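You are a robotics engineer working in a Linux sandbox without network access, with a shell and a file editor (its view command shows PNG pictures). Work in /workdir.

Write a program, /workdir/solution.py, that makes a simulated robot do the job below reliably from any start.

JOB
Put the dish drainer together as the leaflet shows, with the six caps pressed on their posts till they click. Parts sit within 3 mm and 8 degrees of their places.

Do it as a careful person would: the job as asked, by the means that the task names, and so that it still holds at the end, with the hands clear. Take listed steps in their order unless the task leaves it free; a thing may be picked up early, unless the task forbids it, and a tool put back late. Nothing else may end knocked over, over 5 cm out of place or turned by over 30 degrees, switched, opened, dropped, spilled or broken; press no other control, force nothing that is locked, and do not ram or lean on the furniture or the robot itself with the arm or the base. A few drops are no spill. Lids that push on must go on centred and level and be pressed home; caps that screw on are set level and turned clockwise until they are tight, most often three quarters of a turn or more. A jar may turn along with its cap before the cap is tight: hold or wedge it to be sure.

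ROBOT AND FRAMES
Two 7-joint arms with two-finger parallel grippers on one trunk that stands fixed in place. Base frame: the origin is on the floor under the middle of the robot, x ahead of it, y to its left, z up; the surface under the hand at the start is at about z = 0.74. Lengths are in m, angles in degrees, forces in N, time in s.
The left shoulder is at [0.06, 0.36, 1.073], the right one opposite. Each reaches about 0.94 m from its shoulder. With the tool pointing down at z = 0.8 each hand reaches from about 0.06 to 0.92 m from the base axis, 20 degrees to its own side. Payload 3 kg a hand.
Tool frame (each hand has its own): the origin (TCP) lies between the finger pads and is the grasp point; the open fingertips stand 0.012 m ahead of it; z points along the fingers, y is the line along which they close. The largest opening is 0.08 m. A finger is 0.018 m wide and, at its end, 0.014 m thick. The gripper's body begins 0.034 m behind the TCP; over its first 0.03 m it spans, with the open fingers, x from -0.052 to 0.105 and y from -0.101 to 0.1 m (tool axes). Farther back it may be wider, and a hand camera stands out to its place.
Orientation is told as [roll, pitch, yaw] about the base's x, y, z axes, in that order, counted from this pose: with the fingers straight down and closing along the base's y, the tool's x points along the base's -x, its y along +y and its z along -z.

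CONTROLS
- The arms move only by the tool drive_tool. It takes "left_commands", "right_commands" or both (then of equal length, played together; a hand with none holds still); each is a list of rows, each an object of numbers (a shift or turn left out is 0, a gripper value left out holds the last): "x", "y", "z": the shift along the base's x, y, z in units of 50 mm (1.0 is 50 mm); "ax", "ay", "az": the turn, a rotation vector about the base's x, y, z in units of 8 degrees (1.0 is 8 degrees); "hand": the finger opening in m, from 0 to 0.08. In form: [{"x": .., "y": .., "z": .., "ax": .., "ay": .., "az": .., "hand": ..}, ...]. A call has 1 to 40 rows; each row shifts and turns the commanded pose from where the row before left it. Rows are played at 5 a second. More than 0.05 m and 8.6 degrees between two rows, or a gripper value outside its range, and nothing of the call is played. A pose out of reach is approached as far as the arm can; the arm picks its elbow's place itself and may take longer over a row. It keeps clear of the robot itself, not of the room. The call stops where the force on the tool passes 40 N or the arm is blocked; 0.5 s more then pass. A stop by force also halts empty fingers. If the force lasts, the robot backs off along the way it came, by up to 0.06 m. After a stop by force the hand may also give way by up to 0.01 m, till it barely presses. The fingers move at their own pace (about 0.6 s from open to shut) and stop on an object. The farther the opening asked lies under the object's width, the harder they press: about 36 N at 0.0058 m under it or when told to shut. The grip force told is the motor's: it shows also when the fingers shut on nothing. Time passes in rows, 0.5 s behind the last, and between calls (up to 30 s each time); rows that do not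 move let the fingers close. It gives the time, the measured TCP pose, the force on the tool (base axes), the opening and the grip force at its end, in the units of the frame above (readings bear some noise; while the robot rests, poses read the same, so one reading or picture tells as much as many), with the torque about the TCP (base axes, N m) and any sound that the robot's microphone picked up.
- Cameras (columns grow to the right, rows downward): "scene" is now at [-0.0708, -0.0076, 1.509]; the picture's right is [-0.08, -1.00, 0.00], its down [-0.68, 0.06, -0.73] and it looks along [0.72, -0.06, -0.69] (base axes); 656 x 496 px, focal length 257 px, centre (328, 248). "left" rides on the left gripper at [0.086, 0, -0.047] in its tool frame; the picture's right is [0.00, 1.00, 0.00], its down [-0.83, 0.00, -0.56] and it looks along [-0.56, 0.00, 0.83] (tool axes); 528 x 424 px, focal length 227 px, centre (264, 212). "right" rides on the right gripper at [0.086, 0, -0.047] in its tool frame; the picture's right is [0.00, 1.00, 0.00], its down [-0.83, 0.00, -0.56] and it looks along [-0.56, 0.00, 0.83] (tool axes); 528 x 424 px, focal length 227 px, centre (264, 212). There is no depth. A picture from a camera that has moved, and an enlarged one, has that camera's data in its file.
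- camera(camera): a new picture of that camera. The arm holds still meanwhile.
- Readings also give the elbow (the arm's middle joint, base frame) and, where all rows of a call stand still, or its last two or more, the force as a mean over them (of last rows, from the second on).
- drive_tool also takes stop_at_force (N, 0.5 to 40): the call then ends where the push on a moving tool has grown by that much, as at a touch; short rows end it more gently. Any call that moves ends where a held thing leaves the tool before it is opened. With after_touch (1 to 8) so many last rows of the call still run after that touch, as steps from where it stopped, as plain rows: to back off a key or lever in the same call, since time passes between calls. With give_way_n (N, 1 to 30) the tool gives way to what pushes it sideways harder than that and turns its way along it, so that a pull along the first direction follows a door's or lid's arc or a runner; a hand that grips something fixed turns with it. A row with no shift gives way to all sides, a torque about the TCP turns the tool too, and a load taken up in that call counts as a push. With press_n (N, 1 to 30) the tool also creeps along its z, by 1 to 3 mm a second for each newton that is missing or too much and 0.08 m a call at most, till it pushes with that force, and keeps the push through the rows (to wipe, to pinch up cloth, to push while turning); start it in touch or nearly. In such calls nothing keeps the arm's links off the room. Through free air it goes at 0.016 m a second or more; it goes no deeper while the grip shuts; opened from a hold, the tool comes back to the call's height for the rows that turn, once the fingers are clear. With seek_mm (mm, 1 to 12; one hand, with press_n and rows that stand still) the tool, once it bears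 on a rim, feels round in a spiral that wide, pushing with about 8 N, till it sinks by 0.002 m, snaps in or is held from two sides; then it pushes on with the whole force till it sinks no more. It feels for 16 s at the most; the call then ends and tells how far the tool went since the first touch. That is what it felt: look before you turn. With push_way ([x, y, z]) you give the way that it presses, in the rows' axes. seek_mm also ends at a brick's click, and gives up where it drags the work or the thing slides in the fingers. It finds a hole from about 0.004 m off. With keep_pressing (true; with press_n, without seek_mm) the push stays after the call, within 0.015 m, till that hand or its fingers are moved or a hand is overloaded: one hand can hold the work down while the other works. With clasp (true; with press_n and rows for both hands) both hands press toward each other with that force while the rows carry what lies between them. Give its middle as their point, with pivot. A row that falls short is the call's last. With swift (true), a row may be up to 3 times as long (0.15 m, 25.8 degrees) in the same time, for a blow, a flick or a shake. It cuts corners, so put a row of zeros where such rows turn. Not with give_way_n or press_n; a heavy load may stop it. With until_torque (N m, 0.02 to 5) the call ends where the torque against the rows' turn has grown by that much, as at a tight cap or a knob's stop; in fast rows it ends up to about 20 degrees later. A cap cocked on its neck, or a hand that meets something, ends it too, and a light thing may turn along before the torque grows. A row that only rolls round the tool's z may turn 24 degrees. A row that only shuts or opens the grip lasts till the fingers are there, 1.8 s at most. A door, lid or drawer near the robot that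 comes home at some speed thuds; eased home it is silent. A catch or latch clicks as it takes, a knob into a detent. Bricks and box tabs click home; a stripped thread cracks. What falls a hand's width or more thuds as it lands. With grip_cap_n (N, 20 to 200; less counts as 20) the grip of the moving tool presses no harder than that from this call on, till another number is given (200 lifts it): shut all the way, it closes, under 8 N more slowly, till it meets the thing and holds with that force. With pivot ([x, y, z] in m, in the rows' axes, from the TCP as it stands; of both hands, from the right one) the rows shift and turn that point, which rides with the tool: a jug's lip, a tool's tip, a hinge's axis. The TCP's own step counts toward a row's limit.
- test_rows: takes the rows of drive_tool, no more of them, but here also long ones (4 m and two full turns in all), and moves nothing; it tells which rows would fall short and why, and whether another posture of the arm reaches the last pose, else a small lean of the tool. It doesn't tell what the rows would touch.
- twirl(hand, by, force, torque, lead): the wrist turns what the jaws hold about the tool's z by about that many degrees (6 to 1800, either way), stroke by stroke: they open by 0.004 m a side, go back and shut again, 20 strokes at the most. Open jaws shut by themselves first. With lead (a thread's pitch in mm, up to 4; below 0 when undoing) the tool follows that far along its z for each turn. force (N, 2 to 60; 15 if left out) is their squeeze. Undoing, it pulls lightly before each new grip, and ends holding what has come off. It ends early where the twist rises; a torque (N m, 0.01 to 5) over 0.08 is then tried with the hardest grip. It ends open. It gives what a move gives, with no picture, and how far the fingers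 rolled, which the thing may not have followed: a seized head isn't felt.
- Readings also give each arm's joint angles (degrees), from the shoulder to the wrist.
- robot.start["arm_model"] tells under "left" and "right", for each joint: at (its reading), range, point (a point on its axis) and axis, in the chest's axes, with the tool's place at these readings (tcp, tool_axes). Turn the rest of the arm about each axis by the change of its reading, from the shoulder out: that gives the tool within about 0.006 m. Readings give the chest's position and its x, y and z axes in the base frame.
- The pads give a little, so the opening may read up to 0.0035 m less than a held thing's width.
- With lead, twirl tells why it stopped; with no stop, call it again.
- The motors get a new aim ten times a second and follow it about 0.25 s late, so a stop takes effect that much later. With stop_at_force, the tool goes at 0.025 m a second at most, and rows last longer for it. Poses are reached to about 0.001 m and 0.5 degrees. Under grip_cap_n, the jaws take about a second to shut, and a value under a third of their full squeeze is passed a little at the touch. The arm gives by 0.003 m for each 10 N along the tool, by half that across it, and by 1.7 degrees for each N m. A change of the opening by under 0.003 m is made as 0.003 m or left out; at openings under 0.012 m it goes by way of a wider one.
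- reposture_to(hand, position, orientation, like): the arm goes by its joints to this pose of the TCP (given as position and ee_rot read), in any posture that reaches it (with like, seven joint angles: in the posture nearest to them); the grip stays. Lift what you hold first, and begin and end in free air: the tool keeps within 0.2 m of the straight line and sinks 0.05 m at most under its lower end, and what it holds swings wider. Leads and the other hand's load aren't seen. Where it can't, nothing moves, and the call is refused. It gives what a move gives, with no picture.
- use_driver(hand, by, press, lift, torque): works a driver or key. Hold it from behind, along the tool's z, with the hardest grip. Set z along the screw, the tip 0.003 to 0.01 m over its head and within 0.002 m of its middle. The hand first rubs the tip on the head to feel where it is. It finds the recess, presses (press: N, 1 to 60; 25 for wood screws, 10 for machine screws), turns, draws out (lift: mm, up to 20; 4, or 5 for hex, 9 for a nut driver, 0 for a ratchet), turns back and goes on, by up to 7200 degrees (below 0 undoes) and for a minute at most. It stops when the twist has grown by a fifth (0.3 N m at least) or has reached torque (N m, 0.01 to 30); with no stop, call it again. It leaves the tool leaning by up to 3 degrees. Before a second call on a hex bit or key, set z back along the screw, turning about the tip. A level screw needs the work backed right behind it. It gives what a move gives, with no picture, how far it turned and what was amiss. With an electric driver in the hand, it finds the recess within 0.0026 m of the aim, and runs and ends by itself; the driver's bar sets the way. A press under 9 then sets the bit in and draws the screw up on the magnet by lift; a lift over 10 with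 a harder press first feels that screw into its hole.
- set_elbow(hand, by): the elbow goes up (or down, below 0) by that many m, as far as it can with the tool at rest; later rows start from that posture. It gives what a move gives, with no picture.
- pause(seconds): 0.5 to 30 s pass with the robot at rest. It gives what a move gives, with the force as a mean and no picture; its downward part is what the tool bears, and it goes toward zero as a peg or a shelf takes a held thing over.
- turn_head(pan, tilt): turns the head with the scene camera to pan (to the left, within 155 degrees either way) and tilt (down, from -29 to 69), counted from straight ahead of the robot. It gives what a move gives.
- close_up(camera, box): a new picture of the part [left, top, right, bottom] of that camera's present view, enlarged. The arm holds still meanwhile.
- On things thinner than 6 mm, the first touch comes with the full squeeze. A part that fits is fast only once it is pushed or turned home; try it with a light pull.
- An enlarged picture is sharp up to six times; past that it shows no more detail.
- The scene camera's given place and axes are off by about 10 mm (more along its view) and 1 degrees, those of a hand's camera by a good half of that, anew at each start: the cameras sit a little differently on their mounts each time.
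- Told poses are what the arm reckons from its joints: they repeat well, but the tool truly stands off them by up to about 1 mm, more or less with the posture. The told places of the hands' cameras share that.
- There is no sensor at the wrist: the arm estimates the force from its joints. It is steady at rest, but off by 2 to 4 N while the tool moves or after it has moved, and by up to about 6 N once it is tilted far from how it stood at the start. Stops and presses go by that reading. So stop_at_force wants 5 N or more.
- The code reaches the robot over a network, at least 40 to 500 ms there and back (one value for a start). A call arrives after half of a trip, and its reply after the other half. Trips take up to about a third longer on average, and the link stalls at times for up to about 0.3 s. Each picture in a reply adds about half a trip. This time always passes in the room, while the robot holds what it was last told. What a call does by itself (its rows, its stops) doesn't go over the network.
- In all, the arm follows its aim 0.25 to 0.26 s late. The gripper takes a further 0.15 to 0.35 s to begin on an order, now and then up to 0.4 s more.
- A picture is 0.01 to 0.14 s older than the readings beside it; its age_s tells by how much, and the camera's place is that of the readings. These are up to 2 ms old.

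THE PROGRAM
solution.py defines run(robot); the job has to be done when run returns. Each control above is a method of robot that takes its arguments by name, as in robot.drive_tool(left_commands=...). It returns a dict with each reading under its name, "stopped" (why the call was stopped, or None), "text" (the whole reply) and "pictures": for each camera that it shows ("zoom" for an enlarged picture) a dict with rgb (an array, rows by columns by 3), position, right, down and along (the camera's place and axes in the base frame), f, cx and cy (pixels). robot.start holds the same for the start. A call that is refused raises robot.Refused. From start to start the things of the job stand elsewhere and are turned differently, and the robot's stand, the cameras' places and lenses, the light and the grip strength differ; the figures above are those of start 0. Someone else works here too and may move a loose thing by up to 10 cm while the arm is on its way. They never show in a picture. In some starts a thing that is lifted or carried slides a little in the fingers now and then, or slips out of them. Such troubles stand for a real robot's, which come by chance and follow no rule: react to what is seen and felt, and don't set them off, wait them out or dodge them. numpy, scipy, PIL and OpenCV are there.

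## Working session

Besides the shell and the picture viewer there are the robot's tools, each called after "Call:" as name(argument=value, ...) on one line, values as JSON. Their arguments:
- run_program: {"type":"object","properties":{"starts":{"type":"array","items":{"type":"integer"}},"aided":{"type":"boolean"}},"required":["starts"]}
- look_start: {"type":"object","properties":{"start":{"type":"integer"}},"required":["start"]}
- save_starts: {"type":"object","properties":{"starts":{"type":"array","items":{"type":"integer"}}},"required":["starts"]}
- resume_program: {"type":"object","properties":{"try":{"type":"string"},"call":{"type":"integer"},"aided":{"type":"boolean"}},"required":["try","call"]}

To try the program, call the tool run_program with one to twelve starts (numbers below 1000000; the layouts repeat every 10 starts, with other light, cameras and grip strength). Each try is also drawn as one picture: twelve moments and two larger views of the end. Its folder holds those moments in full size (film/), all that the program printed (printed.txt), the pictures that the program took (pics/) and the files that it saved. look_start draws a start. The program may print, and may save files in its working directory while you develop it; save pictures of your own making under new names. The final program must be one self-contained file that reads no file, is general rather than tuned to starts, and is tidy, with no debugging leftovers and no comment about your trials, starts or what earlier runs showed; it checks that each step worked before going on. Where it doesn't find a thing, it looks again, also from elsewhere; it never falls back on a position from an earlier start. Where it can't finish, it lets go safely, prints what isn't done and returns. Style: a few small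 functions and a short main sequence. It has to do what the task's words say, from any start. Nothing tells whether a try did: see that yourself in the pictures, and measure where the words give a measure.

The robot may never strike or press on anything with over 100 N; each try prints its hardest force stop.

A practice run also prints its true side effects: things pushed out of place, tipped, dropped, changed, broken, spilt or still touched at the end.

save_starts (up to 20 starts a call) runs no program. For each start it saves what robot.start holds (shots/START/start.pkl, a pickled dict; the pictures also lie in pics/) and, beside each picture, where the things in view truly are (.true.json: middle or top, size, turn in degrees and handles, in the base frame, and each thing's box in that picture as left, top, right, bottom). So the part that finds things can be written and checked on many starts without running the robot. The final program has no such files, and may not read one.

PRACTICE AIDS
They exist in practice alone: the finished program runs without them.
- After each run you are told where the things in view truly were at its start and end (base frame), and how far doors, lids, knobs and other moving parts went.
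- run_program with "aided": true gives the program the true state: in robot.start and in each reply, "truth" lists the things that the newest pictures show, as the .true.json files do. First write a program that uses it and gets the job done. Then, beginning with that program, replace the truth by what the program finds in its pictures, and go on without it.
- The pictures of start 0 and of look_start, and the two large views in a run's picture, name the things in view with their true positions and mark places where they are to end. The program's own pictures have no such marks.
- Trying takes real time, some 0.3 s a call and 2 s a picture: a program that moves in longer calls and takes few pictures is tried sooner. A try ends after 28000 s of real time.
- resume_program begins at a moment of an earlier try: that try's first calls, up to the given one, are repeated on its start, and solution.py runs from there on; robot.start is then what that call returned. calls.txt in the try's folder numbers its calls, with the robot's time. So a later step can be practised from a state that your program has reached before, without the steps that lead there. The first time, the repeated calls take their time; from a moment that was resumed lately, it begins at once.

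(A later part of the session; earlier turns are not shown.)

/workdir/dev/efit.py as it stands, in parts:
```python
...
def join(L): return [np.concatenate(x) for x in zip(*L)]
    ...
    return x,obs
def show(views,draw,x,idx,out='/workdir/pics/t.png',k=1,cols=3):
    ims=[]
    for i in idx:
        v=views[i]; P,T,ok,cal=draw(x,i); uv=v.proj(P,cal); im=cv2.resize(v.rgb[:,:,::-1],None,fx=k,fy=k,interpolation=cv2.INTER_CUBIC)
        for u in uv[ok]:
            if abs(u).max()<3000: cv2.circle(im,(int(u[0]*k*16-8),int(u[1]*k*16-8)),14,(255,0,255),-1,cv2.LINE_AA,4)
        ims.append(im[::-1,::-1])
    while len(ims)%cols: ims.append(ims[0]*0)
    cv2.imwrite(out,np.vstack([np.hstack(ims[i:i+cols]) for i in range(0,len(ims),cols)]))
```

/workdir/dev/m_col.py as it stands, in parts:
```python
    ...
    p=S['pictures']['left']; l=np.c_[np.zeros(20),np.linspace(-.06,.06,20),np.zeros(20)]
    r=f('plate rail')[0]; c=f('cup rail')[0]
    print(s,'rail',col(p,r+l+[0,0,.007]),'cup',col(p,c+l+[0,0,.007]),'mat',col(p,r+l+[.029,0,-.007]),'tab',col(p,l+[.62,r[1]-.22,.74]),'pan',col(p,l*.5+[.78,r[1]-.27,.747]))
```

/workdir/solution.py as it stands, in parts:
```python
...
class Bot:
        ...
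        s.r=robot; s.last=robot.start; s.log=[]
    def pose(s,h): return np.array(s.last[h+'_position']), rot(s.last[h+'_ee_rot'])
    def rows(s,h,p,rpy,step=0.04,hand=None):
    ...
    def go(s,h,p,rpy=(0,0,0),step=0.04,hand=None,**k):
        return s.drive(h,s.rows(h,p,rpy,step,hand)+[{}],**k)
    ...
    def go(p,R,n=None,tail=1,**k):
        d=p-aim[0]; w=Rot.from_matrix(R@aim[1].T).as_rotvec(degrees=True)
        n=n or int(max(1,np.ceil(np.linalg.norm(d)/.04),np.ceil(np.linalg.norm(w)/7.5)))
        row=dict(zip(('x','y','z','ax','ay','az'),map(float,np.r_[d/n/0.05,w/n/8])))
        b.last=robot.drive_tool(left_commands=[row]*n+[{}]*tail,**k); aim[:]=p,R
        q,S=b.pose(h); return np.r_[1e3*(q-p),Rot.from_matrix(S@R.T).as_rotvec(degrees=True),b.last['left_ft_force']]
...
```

```bash
cd /workdir
mkdir -p src; cat > src/a_shapes.py <<'E'
"""Assembles the dish drainer: rails, caps, hoops, pegs, cutlery holder, divider.

Every part is found by fitting a model of its edges to pictures of the hand cameras. It is
measured again in the fingers just above its place, and once more after it has been let go.
Lengths are in m and angles in degrees; a pose is a 4 x 4 matrix.
"""
from itertools import combinations, product

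import cv2
import numpy as np
from numpy.linalg import inv, norm
from scipy.spatial import ConvexHull, cKDTree
from scipy.spatial.transform import Rotation

TABLE = 0.740
TEAL, YELLOW, BROWN, CREAM, GREY, WOOD = range(6)
UP = np.array([0.0, 0.0, 1.0])


# ---------------------------------------------------------------- poses

def frame(x=0.0, y=0.0, z=0.0, yaw=0.0, pitch=0.0, roll=0.0):
    pose = np.eye(4)
    pose[:3, :3] = Rotation.from_euler("xyz", [roll, pitch, yaw], degrees=True).as_matrix()
    pose[:3, 3] = x, y, z
    return pose


def hand(x=0.0, y=0.0, z=0.0, yaw=0.0, pitch=0.0, roll=0.0):
    """A tool pose, its angles counted from fingers straight down."""
    return frame(x, y, z, yaw, pitch, roll) @ np.diag([-1.0, 1.0, -1.0, 1.0])


def twist(step):
    """The pose of a shift and a rotation vector in radians."""
    pose = frame(*step[:3])
    pose[:3, :3] = Rotation.from_rotvec(step[3:]).as_matrix()
    return pose


def apply(pose, points):
    return np.asarray(points) @ pose[:3, :3].T + pose[:3, 3]


def raised(pose, height):
    return frame(z=height) @ pose


def heading(pose):
    return np.degrees(np.arctan2(-pose[0, 1], pose[1, 1]))


def angle(a, b):
    return np.degrees(np.arccos(np.clip(a @ b, -1, 1)))


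def unit(vectors):
    return vectors / (norm(vectors, axis=-1, keepdims=True) + 1e-12)


def dot(a, b):
    return (a * b).sum(-1)


def along(corners, spacing):
    """Evenly spread points on a line of straight pieces, and the direction at each."""
    corners = np.asarray(corners, float)
    steps = np.diff(corners, axis=0)
    ends = np.cumsum(norm(steps, axis=1))
    count = max(2, round(ends[-1] / spacing))
    at = (np.arange(count) + 0.5) * ends[-1] / count
    piece = np.searchsorted(ends, at)
    way = unit(steps[piece])
    return corners[piece + 1] - way * (ends[piece] - at)[:, None], way


# ---------------------------------------------------------------- edge models
# A shape is a function that lists the edges seen from an eye point. A row holds a point, the
# edge's direction, the way into the part, whether it is an outline, whether the inner side is
# the brighter one, and the part's colour.

def edge_rows(points, way, inward, outline, bright, colour):
    rows = np.zeros((len(points), 12))
    rows[:, 0:3], rows[:, 3:6], rows[:, 6:9] = points, way, inward
    rows[:, 9], rows[:, 10], rows[:, 11] = outline, bright, colour
    return rows


def placed(rows, pose):
    rows = rows.copy()
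    rows[:, :9] = (rows[:, :9].reshape(-1, 3) @ pose[:3, :3].T).reshape(-1, 9)
    rows[:, :3] += pose[:3, 3]
    return rows


def creases(points, way, normals, inwards, colour):
    """Edges between two faces; a shallow one shows only as an outline."""
    sharp = dot(*normals) < 0.8

    def shape(eye):
        first, second = (dot(normal, unit(eye - points)) > 0.02 for normal in normals)
        outline = first != second
        inward = np.where(first[:, None], *inwards)
        return edge_rows(points, way, inward, outline, 0, colour)[outline | (first & sharp)]
    return shape


def block(corners, colour, spacing=0.005):
    """A convex solid with flat faces."""
    corners = np.asarray(corners, float)
    hull, found = ConvexHull(corners), []
    for face, beside in enumerate(hull.neighbors):
        for other in beside[beside > face]:
            first, second = hull.equations[[face, other], :3]
            ends = corners[np.intersect1d(hull.simplices[face], hull.simplices[other])]
            if first @ second < 0.9999 and norm(ends[1] - ends[0]) > 0.0035:
                into = [unit(np.cross(a, np.cross(a, b))) for a, b in ((first, second), (second, first))]
                found += [(*row, first, second, *into) for row in zip(*along(ends, spacing))]
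    found = np.array(found).transpose(1, 0, 2)
    return creases(found[0], found[1], found[2:4], found[4:6], colour)


def wire(corners, radius, colour, spacing=0.004):
    """The two outlines of a round rod."""
    points, way = along(corners, spacing)

    def shape(eye):
        sight = eye - points
        across = sight - way * dot(sight, way)[:, None]
        shown = norm(across, axis=1) > np.maximum(2 * radius, 0.15 * norm(sight, axis=1))
        near = np.minimum(radius / (norm(across, axis=1, keepdims=True) + 1e-9), 1)
        side = np.cross(way, unit(across)) * np.sqrt(1 - near ** 2)
        outs = (near * unit(across) + sign * side for sign in (1, -1))
        return np.vstack([edge_rows(points + radius * out, way, -out, 1, 0, colour)[shown] for out in outs])
    return shape


def circle(count):
    turn = np.arange(count) * 2 * np.pi / count
    return np.c_[np.cos(turn), np.sin(turn), np.zeros(count)]


def lathe(profile, colour, x=0.0, y=0.0):
    """A turned solid, from (radius, height) pairs that run up its outside."""
    out, shapes = circle(20), []
    rings = [out * r + (x, y, z) for r, z in profile]
    way = np.cross(UP, out)
    for below, ring, above in zip(rings, rings[1:], rings[2:]):
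        into = [unit(above - ring), unit(below - ring)]
        shapes.append(creases(ring, way, [np.cross(way, into[0]), np.cross(into[1], way)], into, colour))
    for (r, low), (same, high) in zip(profile, profile[1:]):
        if r == same:
            shapes.append(wire([(x, y, low), (x, y, high)], r, colour, min(0.004, (high - low) / 5)))
    return joined(*shapes)


def marks(points, way, inward, colour, outline, facing=UP):
    """Edges of a flat face that is brighter than what lies beyond them."""
    rows = edge_rows(points, way, inward, outline, 1, colour)
    return lambda eye: rows[unit(eye - points) @ facing > 0.2]


def hole(y, z, radius, colour, facing=UP):
    out = circle(12)
    return marks(out * radius + (0, y, z), np.cross(UP, out), out, colour, 1, facing)


def rectangle(half_x, half_y, z, x=0.0, y=0.0, corner=0.0):
    """A closed, anticlockwise line round a rectangle with rounded corners."""
    turns = np.radians(np.add.outer([0, 90, 180, 270], [0, 30, 60, 90] if corner else [45]))
    signs = np.array([(1, 1), (-1, 1), (-1, -1), (1, -1)])[:, None]
    flat = signs * (half_x - corner, half_y - corner) + corner * np.dstack([np.cos(turns), np.sin(turns)])
    flat = flat.reshape(-1, 2) + (x, y)
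    return np.c_[np.vstack([flat, flat[:1]]), np.full(len(flat) + 1, z)]


def brim(line, side, colour, outline=0, spacing=0.005):
    """One edge of a wall's top; the top lies inside (1) or outside (-1) the line."""
    points, way = along(line, spacing)
    return marks(points, way, side * np.cross(UP, way), colour, outline)


def joined(*shapes):
    return lambda eye: np.vstack([shape(eye) for shape in shapes])


def moved(shape, pose):
    back = inv(pose)
    return lambda eye: placed(shape(apply(back, eye)), pose)


def above(shape, height):
    """A shape without its hidden lower end."""
    def cut(eye):
        rows = shape(eye)
        return rows[rows[:, 2] > height]
    return cut


def balls(corners, radius):
    """Spheres along a line: the coarse body of a part, for clearances."""
    points = np.vstack([corners[0], along(corners, max(radius, 0.004))[0], corners[-1]])
    return np.c_[points, np.full(len(points), radius)]


# ---------------------------------------------------------------- the parts
# A part's origin is the middle of its foot, with the axes that it has in the finished drainer.

class Kind:
    def __init__(self, name, colour, shape, body, height, period, standing, hidden=-1.0):
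        self.name, self.colour, self.shape, self.body = name, colour, shape, np.vstack(body)
        self.height = height
        self.period = period        # it looks the same after this turn about z; 0 if round
        self.standing = standing    # how high its foot is over what it stands on
        self.hidden = hidden        # so much of it is hidden in its stand


def rail_kind(name, colour, holes, radius):
    bores = [(y, radius) for y in holes] + [(y, 0.0048) for y in (-0.103, 0.103)]
    shape = joined(block(list(product((-0.011, 0.011), (-0.115, 0.115), (0, 0.014))), colour, 0.007),
                   *(hole(y, 0.014, r, colour) for y, r in bores))
    body = [balls([(x, -0.108, 0.007), (x, 0.108, 0.007)], 0.007) for x in (-0.004, 0.004)]
    return Kind(name, colour, shape, body, 0.014, 180, 0.0)


def hoop_kind():
    bend = np.radians(np.linspace(0, 90, 10))
    half = [(0.039, 0, 0.018)] + [(0.0175 + 0.0215 * np.cos(a), 0, 0.067 + 0.0215 * np.sin(a)) for a in bend]
    line = half + [(-x, y, z) for x, y, z in half[::-1]]
    collar = [(0, 0.012), (0.006, 0.012), (0.006, 0.015), (0.0045, 0.0165)]
    shape = joined(wire(line, 0.0035, TEAL), *(lathe(collar, TEAL, x) for x in (-0.039, 0.039)))
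    body = [balls(line, 0.0035)] + [balls([(x, 0, 0.003), (x, 0, 0.018)], 0.003) for x in (-0.039, 0.039)]
    return Kind("hoop", TEAL, shape, body, 0.092, 180, 0.001, 0.0115)


def holder_kind():
    shape = joined(block(np.vstack([rectangle(0.044, 0.027, z, corner=0.004)[1:] for z in (0, 0.085)]), TEAL),
                   brim(rectangle(0.0415, 0.0245, 0.085, corner=0.002), -1, TEAL))
    body = [balls(rectangle(0.041, 0.024, z), 0.003) for z in np.linspace(0.003, 0.082, 8)]
    return Kind("holder", TEAL, shape, body, 0.085, 180, 0.0)


def divider_kind():
    face = [(0.023, 0), (0.023, 0.085), (0.014, 0.101)]
    shape = block([(x, side * y, z) for x in (-0.002, 0.002) for side in (-1, 1) for y, z in face], CREAM, 0.003)
    body = [balls([(0, y, 0.002), (0, y, 0.099 if abs(y) < 0.02 else 0.085)], 0.002)
            for y in (-0.021, -0.011, 0, 0.011, 0.021)]
    return Kind("divider", CREAM, shape, body, 0.101, 180, 0.0, 0.022)


def lip(line, radius, colour):
    """The outline of a tray's rolled rim, except where the wall below it shows."""
    rod = wire(line, radius, colour, 0.008)

    def shape(eye):
        rows = rod(eye)
        out = np.cross(rows[:, 3:6], UP)
        return rows[(dot(rows[:, 6:9], out) < 0) & (dot(unit(eye - rows[:, :3]), out) < 0.3)]
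    return shape


def post(x, y):
    return joined(lathe([(0, 0.007), (0.009, 0.007), (0.009, 0.032), (0.0045, 0.032)], CREAM, x, y), pin(x, y, 0.033))


def pin(x, y, foot):
    return lathe([(0.0045, foot), (0.0045, 0.0545), (0.003, 0.056), (0, 0.056)], CREAM, x, y)


RAIL_X = (0.078, 0.0, -0.072)
RAIL_Y, SHOULDER, RAIL_TOP, PAN_FLOOR = 0.039, 0.032, 0.046, 0.007
POSTS = [(x, y) for x in RAIL_X for y in (RAIL_Y + 0.103, RAIL_Y - 0.103)]
HOOP_Y = 0.031 * np.arange(2.5, -3, -1)
PEG_Y = (-0.0687, 0.0, 0.0687)
SOCKET = (0.028, -0.119)
PAN_SIZE, MAT_SIZE = (0.1025, 0.1605), (0.178, 0.138)
PAN_RIM = rectangle(PAN_SIZE[0] - 0.002, PAN_SIZE[1] - 0.002, 0.016, corner=0.012)
PAN_EDGE = lip(PAN_RIM, 0.002, CREAM)
SOCKET_EDGE = joined(brim(rectangle(0.0448, 0.0278, 0.027, *SOCKET), -1, CREAM),
                     brim(rectangle(0.0478, 0.0308, 0.027, *SOCKET, corner=0.003), 1, CREAM))
MAT_RIM = rectangle(MAT_SIZE[0] - 0.001, MAT_SIZE[1] - 0.001, 0.012)

PLATE_RAIL = rail_kind("plate rail", YELLOW, HOOP_Y, 0.0034)
CUP_RAIL = rail_kind("cup rail", BROWN, PEG_Y, 0.0047)
CAP = Kind("cap", TEAL, lathe([(0, 0), (0.009, 0), (0.009, 0.013), (0.007, 0.016), (0, 0.016)], TEAL),
           [[(0, 0, 0.008, 0.009)]], 0.016, 0, 0.0)
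HOOP = hoop_kind()
PEG = Kind("peg", YELLOW, lathe([(0, 0.012), (0.0075, 0.012), (0.0075, 0.11), (0.0045, 0.113), (0, 0.113)], YELLOW),
           [balls([(0, 0, 0.0075), (0, 0, 0.1055)], 0.0075)], 0.113, 0, 0.001, 0.0115)
HOLDER = holder_kind()
DIVIDER = divider_kind()
PAN = Kind("pan", CREAM, joined(PAN_EDGE, SOCKET_EDGE, *(post(x, y) for x, y in POSTS)),
           [balls(PAN_RIM, 0.002), balls(rectangle(0.046, 0.029, 0.025, *SOCKET), 0.002)]
           + [balls([(x, y, 0.012), (x, y, 0.024)], 0.009) for x, y in POSTS]
           + [balls([(x, y, 0.034), (x, y, 0.0515)], 0.0045) for x, y in POSTS], 0.056, 360, 0.0)
MAT = Kind("mat", GREY, lip(MAT_RIM, 0.001, GREY), [balls(MAT_RIM, 0.002)], 0.013, 180, 0.0)
E
cat > src/b_vision.py <<'E'


# ---------------------------------------------------------------- seeing

def ramp(value, low, high):
    return np.clip((value - low) / (high - low), 0, 1)


def colour_maps(rgb):
    """How well each pixel matches each of the six colours."""
    red, green, blue = np.log(rgb + 4).transpose(2, 0, 1)
    warm, gold = red - green, green - blue
    return np.stack([
        ramp(warm, -0.15, -0.4),
        ramp(gold - warm, 0.17, 0.33) * ramp(warm, 0.0, 0.1) * ramp(gold, 0.35, 0.5) * ramp(green, 3.2, 3.8),
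        ramp(gold - warm, 0.09, 0.0) * ramp(warm, 0.16, 0.3) * ramp(green, 2.7, 3.3),
        ramp(warm, 0.3, 0.2) * ramp(warm, -0.2, -0.1) * ramp(gold, 0.55, 0.4) * ramp(green + 2 * gold, 4.5, 4.9),
        ramp(abs(warm), 0.28, 0.16) * ramp(abs(gold), 0.3, 0.18) * ramp(green + 2 * gold, 5.1, 4.7),
        ramp(warm, 0.22, 0.32) * ramp(gold, 0.3, 0.42)])


class View:
    """A picture of a hand camera, with the pose of the tool when it was taken."""

    def __init__(self, picture, arm):
        told = frame(*picture["position"])
        axes = np.column_stack([picture[axis] for axis in ("right", "down", "along")])
        told[:3, :3] = Rotation.from_matrix(axes).as_matrix()
        self.arm, self.tool = arm, told @ inv(MOUNT)
        self.focal, self.centre = picture["f"], np.array([picture["cx"], picture["cy"]])
        self.rgb = cv2.GaussianBlur(picture["rgb"].astype(np.float32), (0, 0), 0.7)
        self.colours = colour_maps(self.rgb)
        self.size = np.array(self.rgb.shape[1::-1])
        self.clear = np.ones(self.rgb.shape[:2], np.uint8)
        for box in finger_boxes(arm.width):
            corners = self.pixels(apply(self.tool, list(product(*box.T))))
            cv2.fillConvexPoly(self.clear, cv2.convexHull(corners.astype(np.int32)), 0)

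    @property
    def camera(self):
        return self.tool @ self.arm.mount

    def pixels(self, points):
        local = apply(inv(self.camera), points)
        return self.centre + self.focal * local[..., :2] / np.maximum(local[..., 2:], 0.005)

    def cells(self, pixels):
        """Row and column of these pixels, and whether each is in the picture and off the fingers."""
        column, row = np.moveaxis(np.clip(pixels, 0, self.size - 1).astype(int), -1, 0)
        return row, column, ((pixels > 2) & (pixels < self.size - 2)).all(-1) & (self.clear[row, column] > 0)

    def colour_at(self, points, colour):
        row, column, seen = self.cells(self.pixels(points))
        return self.colours[colour, row, column] * seen, seen

    def edges_of(self, shape, pose):
        return moved(shape, pose)(self.camera[:3, 3])

    def trace(self, rows, reach):
        """Looks across each model edge for the real one, about `reach` far.

        Gives the model points in view, for each the plane through the camera and the edge found
        (its normal, in camera axes), and how sure each find is.
        """
        rows = rows[self.cells(self.pixels(rows[:, :3]))[2]]
        points = rows[:, :3]
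        if not len(rows):
            return points, points, np.zeros(0)
        start = self.pixels(points)
        way = unit(self.pixels(points + 1e-4 * rows[:, 3:6]) - start)
        across = way[:, ::-1] * (-1, 1)
        across *= np.where(dot(across, self.pixels(points + 1e-4 * rows[:, 6:9]) - start) < 0, -1, 1)[:, None]
        spread = np.clip(reach * self.focal / apply(inv(self.camera), points)[:, 2], 1.2, 30)
        steps = np.arange(-round(2.4 * spread.max()) - 4, round(2.4 * spread.max()) + 5) / 2
        line = start[:, None] + steps[:, None] * across[:, None]
        strip = sum(cv2.remap(self.rgb, (line + side * way[:, None] - 0.5).astype(np.float32), None,
                              cv2.INTER_LINEAR, borderMode=cv2.BORDER_REPLICATE) for side in (-1, 0, 1)) / 3
        row, column, seen = self.cells(line)
        match = self.colours[rows[:, 11:].astype(int), row, column]
        change = (strip[:, 2:] - strip[:, :-2])[:, 2:-2]
        slope, inside, outside = norm(change, axis=2), match[:, 6:], match[:, :-6]
        sure = (0.1 + 0.9 * inside) * ramp(slope, 2, 7) * seen[:, 3:-3]
        sure *= np.where((rows[:, 10:11] > 0) & (change.sum(2) < 0), 0, 1)
        sure[:, 1:-1] *= (slope[:, 1:-1] >= slope[:, 2:]) & (slope[:, 1:-1] > slope[:, :-2])
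        sure[:, [0, -1]] = 0
        merit = sure * np.sqrt(slope) * (1 - 0.6 * rows[:, 9:10] * outside)
        merit *= np.exp(-0.5 * (steps[3:-3] / spread[:, None]) ** 2)
        each, best = np.arange(len(rows)), merit.argmax(1).clip(1, merit.shape[1] - 2)
        before, peak, after = (slope[each, best + k] for k in (-1, 0, 1))
        offset = steps[3:-3][best] + np.clip(0.25 * (before - after) / np.minimum(before - 2 * peak + after, -1e-6), -1, 1)
        found = (start + offset[:, None] * across - self.centre) / self.focal
        return points, unit(np.c_[across, -dot(across, found)]), sure[each, best]


def misses(view, points, planes):
    """How far model points lie off their edges, and the size of a pixel at each."""
    local = apply(inv(view.camera), points)
    return dot(local, planes), local[:, 2] / view.focal


def weights(miss, pixel, sure, reach):
    return sure / (1 + (miss / np.maximum(0.35 * reach, 0.5 * pixel)) ** 2) ** 2 / (0.0002 ** 2 + pixel ** 2)


def leverage(view, points, planes, pivot):
    """How the misses grow with a twist of the points in the frame `pivot`."""
    normals = planes @ (inv(pivot) @ view.camera)[:3, :3].T
    return np.c_[normals, np.cross(apply(inv(pivot), points), normals)]


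def prior(freedom):
    """Weights for six spreads: three shifts in mm, three turns in degrees."""
    return (np.maximum(freedom, 1e-4) * np.repeat([0.001, np.pi / 180], 3)) ** -2.0


def support(views, shape, pose):
    """The share of a shape's edges in view that the pictures bear out."""
    hits = []
    for view in views:
        points, planes, sure = view.trace(view.edges_of(shape, pose), 0.0008)
        miss, pixel = misses(view, points, planes)
        hits += list(sure * (abs(miss) < np.maximum(0.0005, 0.8 * pixel)))
    return sum(hits) / (len(hits) + 6)


def fit(views, shape, pose, freedom, pivot=None, reach=0.003):
    """Moves a pose, as far as its freedom in the frame `pivot` lets it, onto the edges seen."""
    pivot = frame(*pose[:3, 3]) if pivot is None else pivot
    local, stiffness, total = inv(pivot) @ pose, prior(freedom), np.zeros(6)
    for now in np.geomspace(reach, 0.0006, 6):
        start = pose
        traces = [(view, *view.trace(view.edges_of(shape, pose), now)) for view in views]
        for _ in range(3):
            matrix, pull = np.diag(stiffness), stiffness * total
            for view, points, planes, sure in traces:
                points = apply(pose @ inv(start), points)
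                miss, pixel = misses(view, points, planes)
                lever = leverage(view, points, planes, pivot)
                weighted = lever.T * weights(miss, pixel, sure, now)
                matrix, pull = matrix + weighted @ lever, pull + weighted @ miss
            total = total - np.linalg.solve(matrix, pull)
            pose = pivot @ twist(total) @ local
    return pose, support(views, shape, pose)


def outline_scores(views, shape, pose, shifts, margin):
    """For each shift of a pose: is the part's colour inside its outline and not outside?"""
    total, count = 0.0, 0.0
    for view in views:
        rows = view.edges_of(shape, pose)
        rows = rows[rows[:, 9] > 0]
        rows = rows[::1 + len(rows) // 70]
        step = np.cross(rows[:, 3:6], rows[:, :3] - view.camera[:3, 3])
        step = unit(step) * np.sign(dot(step, rows[:, 6:9]))[:, None] * margin
        colour = rows[:, 11].astype(int)
        inside, seen = view.colour_at(rows[:, :3] + step + shifts[:, None], colour)
        outside, also = view.colour_at(rows[:, :3] - step + shifts[:, None], colour)
        total = total + ((inside - 0.8 * outside - 0.2) * (seen & also)).sum(1)
        count = count + np.maximum((seen & also).sum(1), 0.6 * len(rows)) + 1
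    return total / count


def grid(half, step):
    ticks = step * np.arange(-round(half / step), round(half / step) + 1)
    return np.array([(x, y, 0) for x in ticks for y in ticks])


def search(views, shape, poses, shifts, margin):
    """The best shift of each pose, as (score, pose), best first."""
    found = []
    for pose in poses:
        scores = outline_scores(views, shape, pose, shifts, margin)
        found.append((scores.max(), frame(*shifts[scores.argmax()]) @ pose))
    return sorted(found, key=lambda entry: -entry[0])
E
cat > dev/stub.py <<'E'
import sys,types,pickle,numpy as np,cv2
src=''.join(open('/workdir/src/'+f).read() for f in ('a_shapes.py','b_vision.py'))+'''
MOUNT = frame(0.0857, 0, -0.0476, pitch=-34.26) @ frame(yaw=90)
def finger_boxes(w):
    out=[]
    for s in (1,-1):
        for lo,hi in (((-.009,0,-.007),(.009,.0155,.012)),((-.011,.008,-.017),(.011,.022,-.007)),((-.012,.012,-.036),(.012,.029,-.017))):
            b=np.array([lo,hi]); b[:,1]=np.sort(s*(b[:,1]+w/2)); out.append(b)
    return out
'''
exec(src,globals())
np.set_printoptions(precision=2,suppress=True,linewidth=180)
def mkarm(cal,w=.08):
    c=np.array(cal)*1e-3
    return types.SimpleNamespace(mount=MOUNT@twist(np.r_[c[:3],-c[3:]]),width=w)
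def overlay(v,items,k=1):
    im=np.clip(v.rgb[:,:,::-1],0,255).astype(np.uint8); im=cv2.resize(im,None,fx=k,fy=k,interpolation=cv2.INTER_CUBIC)
    for shape,pose in items:
        r=v.edges_of(shape,pose); uv=v.pixels(r[:,:3]); uv=uv[v.cells(uv)[2]]
        for u in uv: cv2.circle(im,(int(u[0]*k*16-8),int(u[1]*k*16-8)),11,(255,0,255),-1,cv2.LINE_AA,4)
    return im[::-1,::-1]
def sheet(ims,cols=3,out='/workdir/pics/t.png'):
    ims=list(ims)
    while len(ims)%cols: ims.append(ims[0]*0)
    cv2.imwrite(out,np.vstack([np.hstack(ims[i:i+cols]) for i in range(0,len(ims),cols)]))
def desc(p): return np.r_[p[:3,3]*1e3,Rotation.from_matrix(p[:3,:3]).as_euler('xyz',degrees=True)]
E
cat > dev/t1.py <<'E'
exec(open('/workdir/dev/stub.py').read())
import time
L=pickle.load(open('runs/006_start0/log.pkl','rb')); A=pickle.load(open('runs/007_start0/log.pkl','rb'))
print(MOUNT)
arm=mkarm([4.5,1.0,5.7,3.4,-10.3,2.5]); 
def V(p,a=arm): a.width=p['read'][p['hand']+'_width']; return View(p,a)
R=[V(p) for p in L[:7]]; F=(5,5,1,0,0,3)
items=[]
for k,P in ((PLATE_RAIL,frame(.617,.271,.744,2)),(CUP_RAIL,frame(.725,.274,.744,2)),(PEG,frame(.784,.276,.745)),(HOLDER,frame(.847,.353,.744,92)),(DIVIDER,frame(.866,.223,.744,2)),(MAT,frame(.749,.275,.74,2))):
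    t=time.time(); vs=R if k in(PLATE_RAIL,CUP_RAIL,MAT) else [V(p) for p in A[24:30]]
    sh=above(k.shape,k.hidden); p,s=fit(vs,sh,P,F if k is not PEG else (5,5,1,2,2,0)); print(k.name,desc(p),round(s,2),np.array([support([v],sh,p) for v in vs]),round(time.time()-t,2)); items.append((sh,p))
T=[V(p) for p in L[7:27]]
p,s=fit(T,PAN.shape,frame(.6724,-.063,.7408,-.75),F); print(desc(p),s); items.append((PAN.shape,p))
for i in (0,6,7,13,19): q,s=fit([T[i]],PAN.shape,frame(.002,.002,0)@p,(5,5,0,0,0,3)); print(i,desc(q)-desc(p),s)
sheet([overlay(v,items) for v in (R[0],R[5],V(A[26]),T[0],T[12],T[7])])
E
python3 dev/t1.py
```

```text
[[ 0.   -0.83 -0.56  0.09]
 [ 1.    0.    0.    0.  ]
 [ 0.   -0.56  0.83 -0.05]
 [ 0.    0.    0.    1.  ]]
plate rail [616.75 269.83 744.53  -0.    -0.     1.7 ] 0.8 [0.82 0.7  0.77 0.93 0.74 0.65 0.86] 0.21
cup rail [724.46 273.07 744.89  -0.    -0.     1.69] 0.8 [0.76 0.82 0.78 0.79 0.74 0.74 0.79] 0.2
peg [783.96 274.68 746.    -0.03  -0.11   0.  ] 0.46 [0.48 0.49 0.48 0.5  0.24 0.37] 0.38
holder [846.58 351.58 744.43  -0.     0.    91.63] 0.64 [0.65 0.64 0.58 0.54 0.63 0.66] 0.29
divider [864.92 222.34 745.05   0.     0.     2.56] 0.54 [0.26 0.6  0.47 0.53 0.43 0.62] 0.19
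mat [750.1  275.35 740.71   0.    -0.     1.64] 0.46 [0.42 0.49 0.38 0.5  0.51 0.37 0.45] 0.19
[672.51 -63.2  740.78  -0.    -0.    -0.75] 0.69177395
0 [ 0.11 -0.11  0.   -0.   -0.    0.02] 0.7117542
6 [ 0.19 -0.32 -0.   -0.    0.    0.01] 0.7076369
7 [ 0.1  -0.1   0.   -0.   -0.   -0.01] 0.63639694
13 [-0.12  0.24 -0.   -0.   -0.   -0.04] 0.66794294
19 [ 0.03  0.02 -0.   -0.    0.   -0.02] 0.66201687
```

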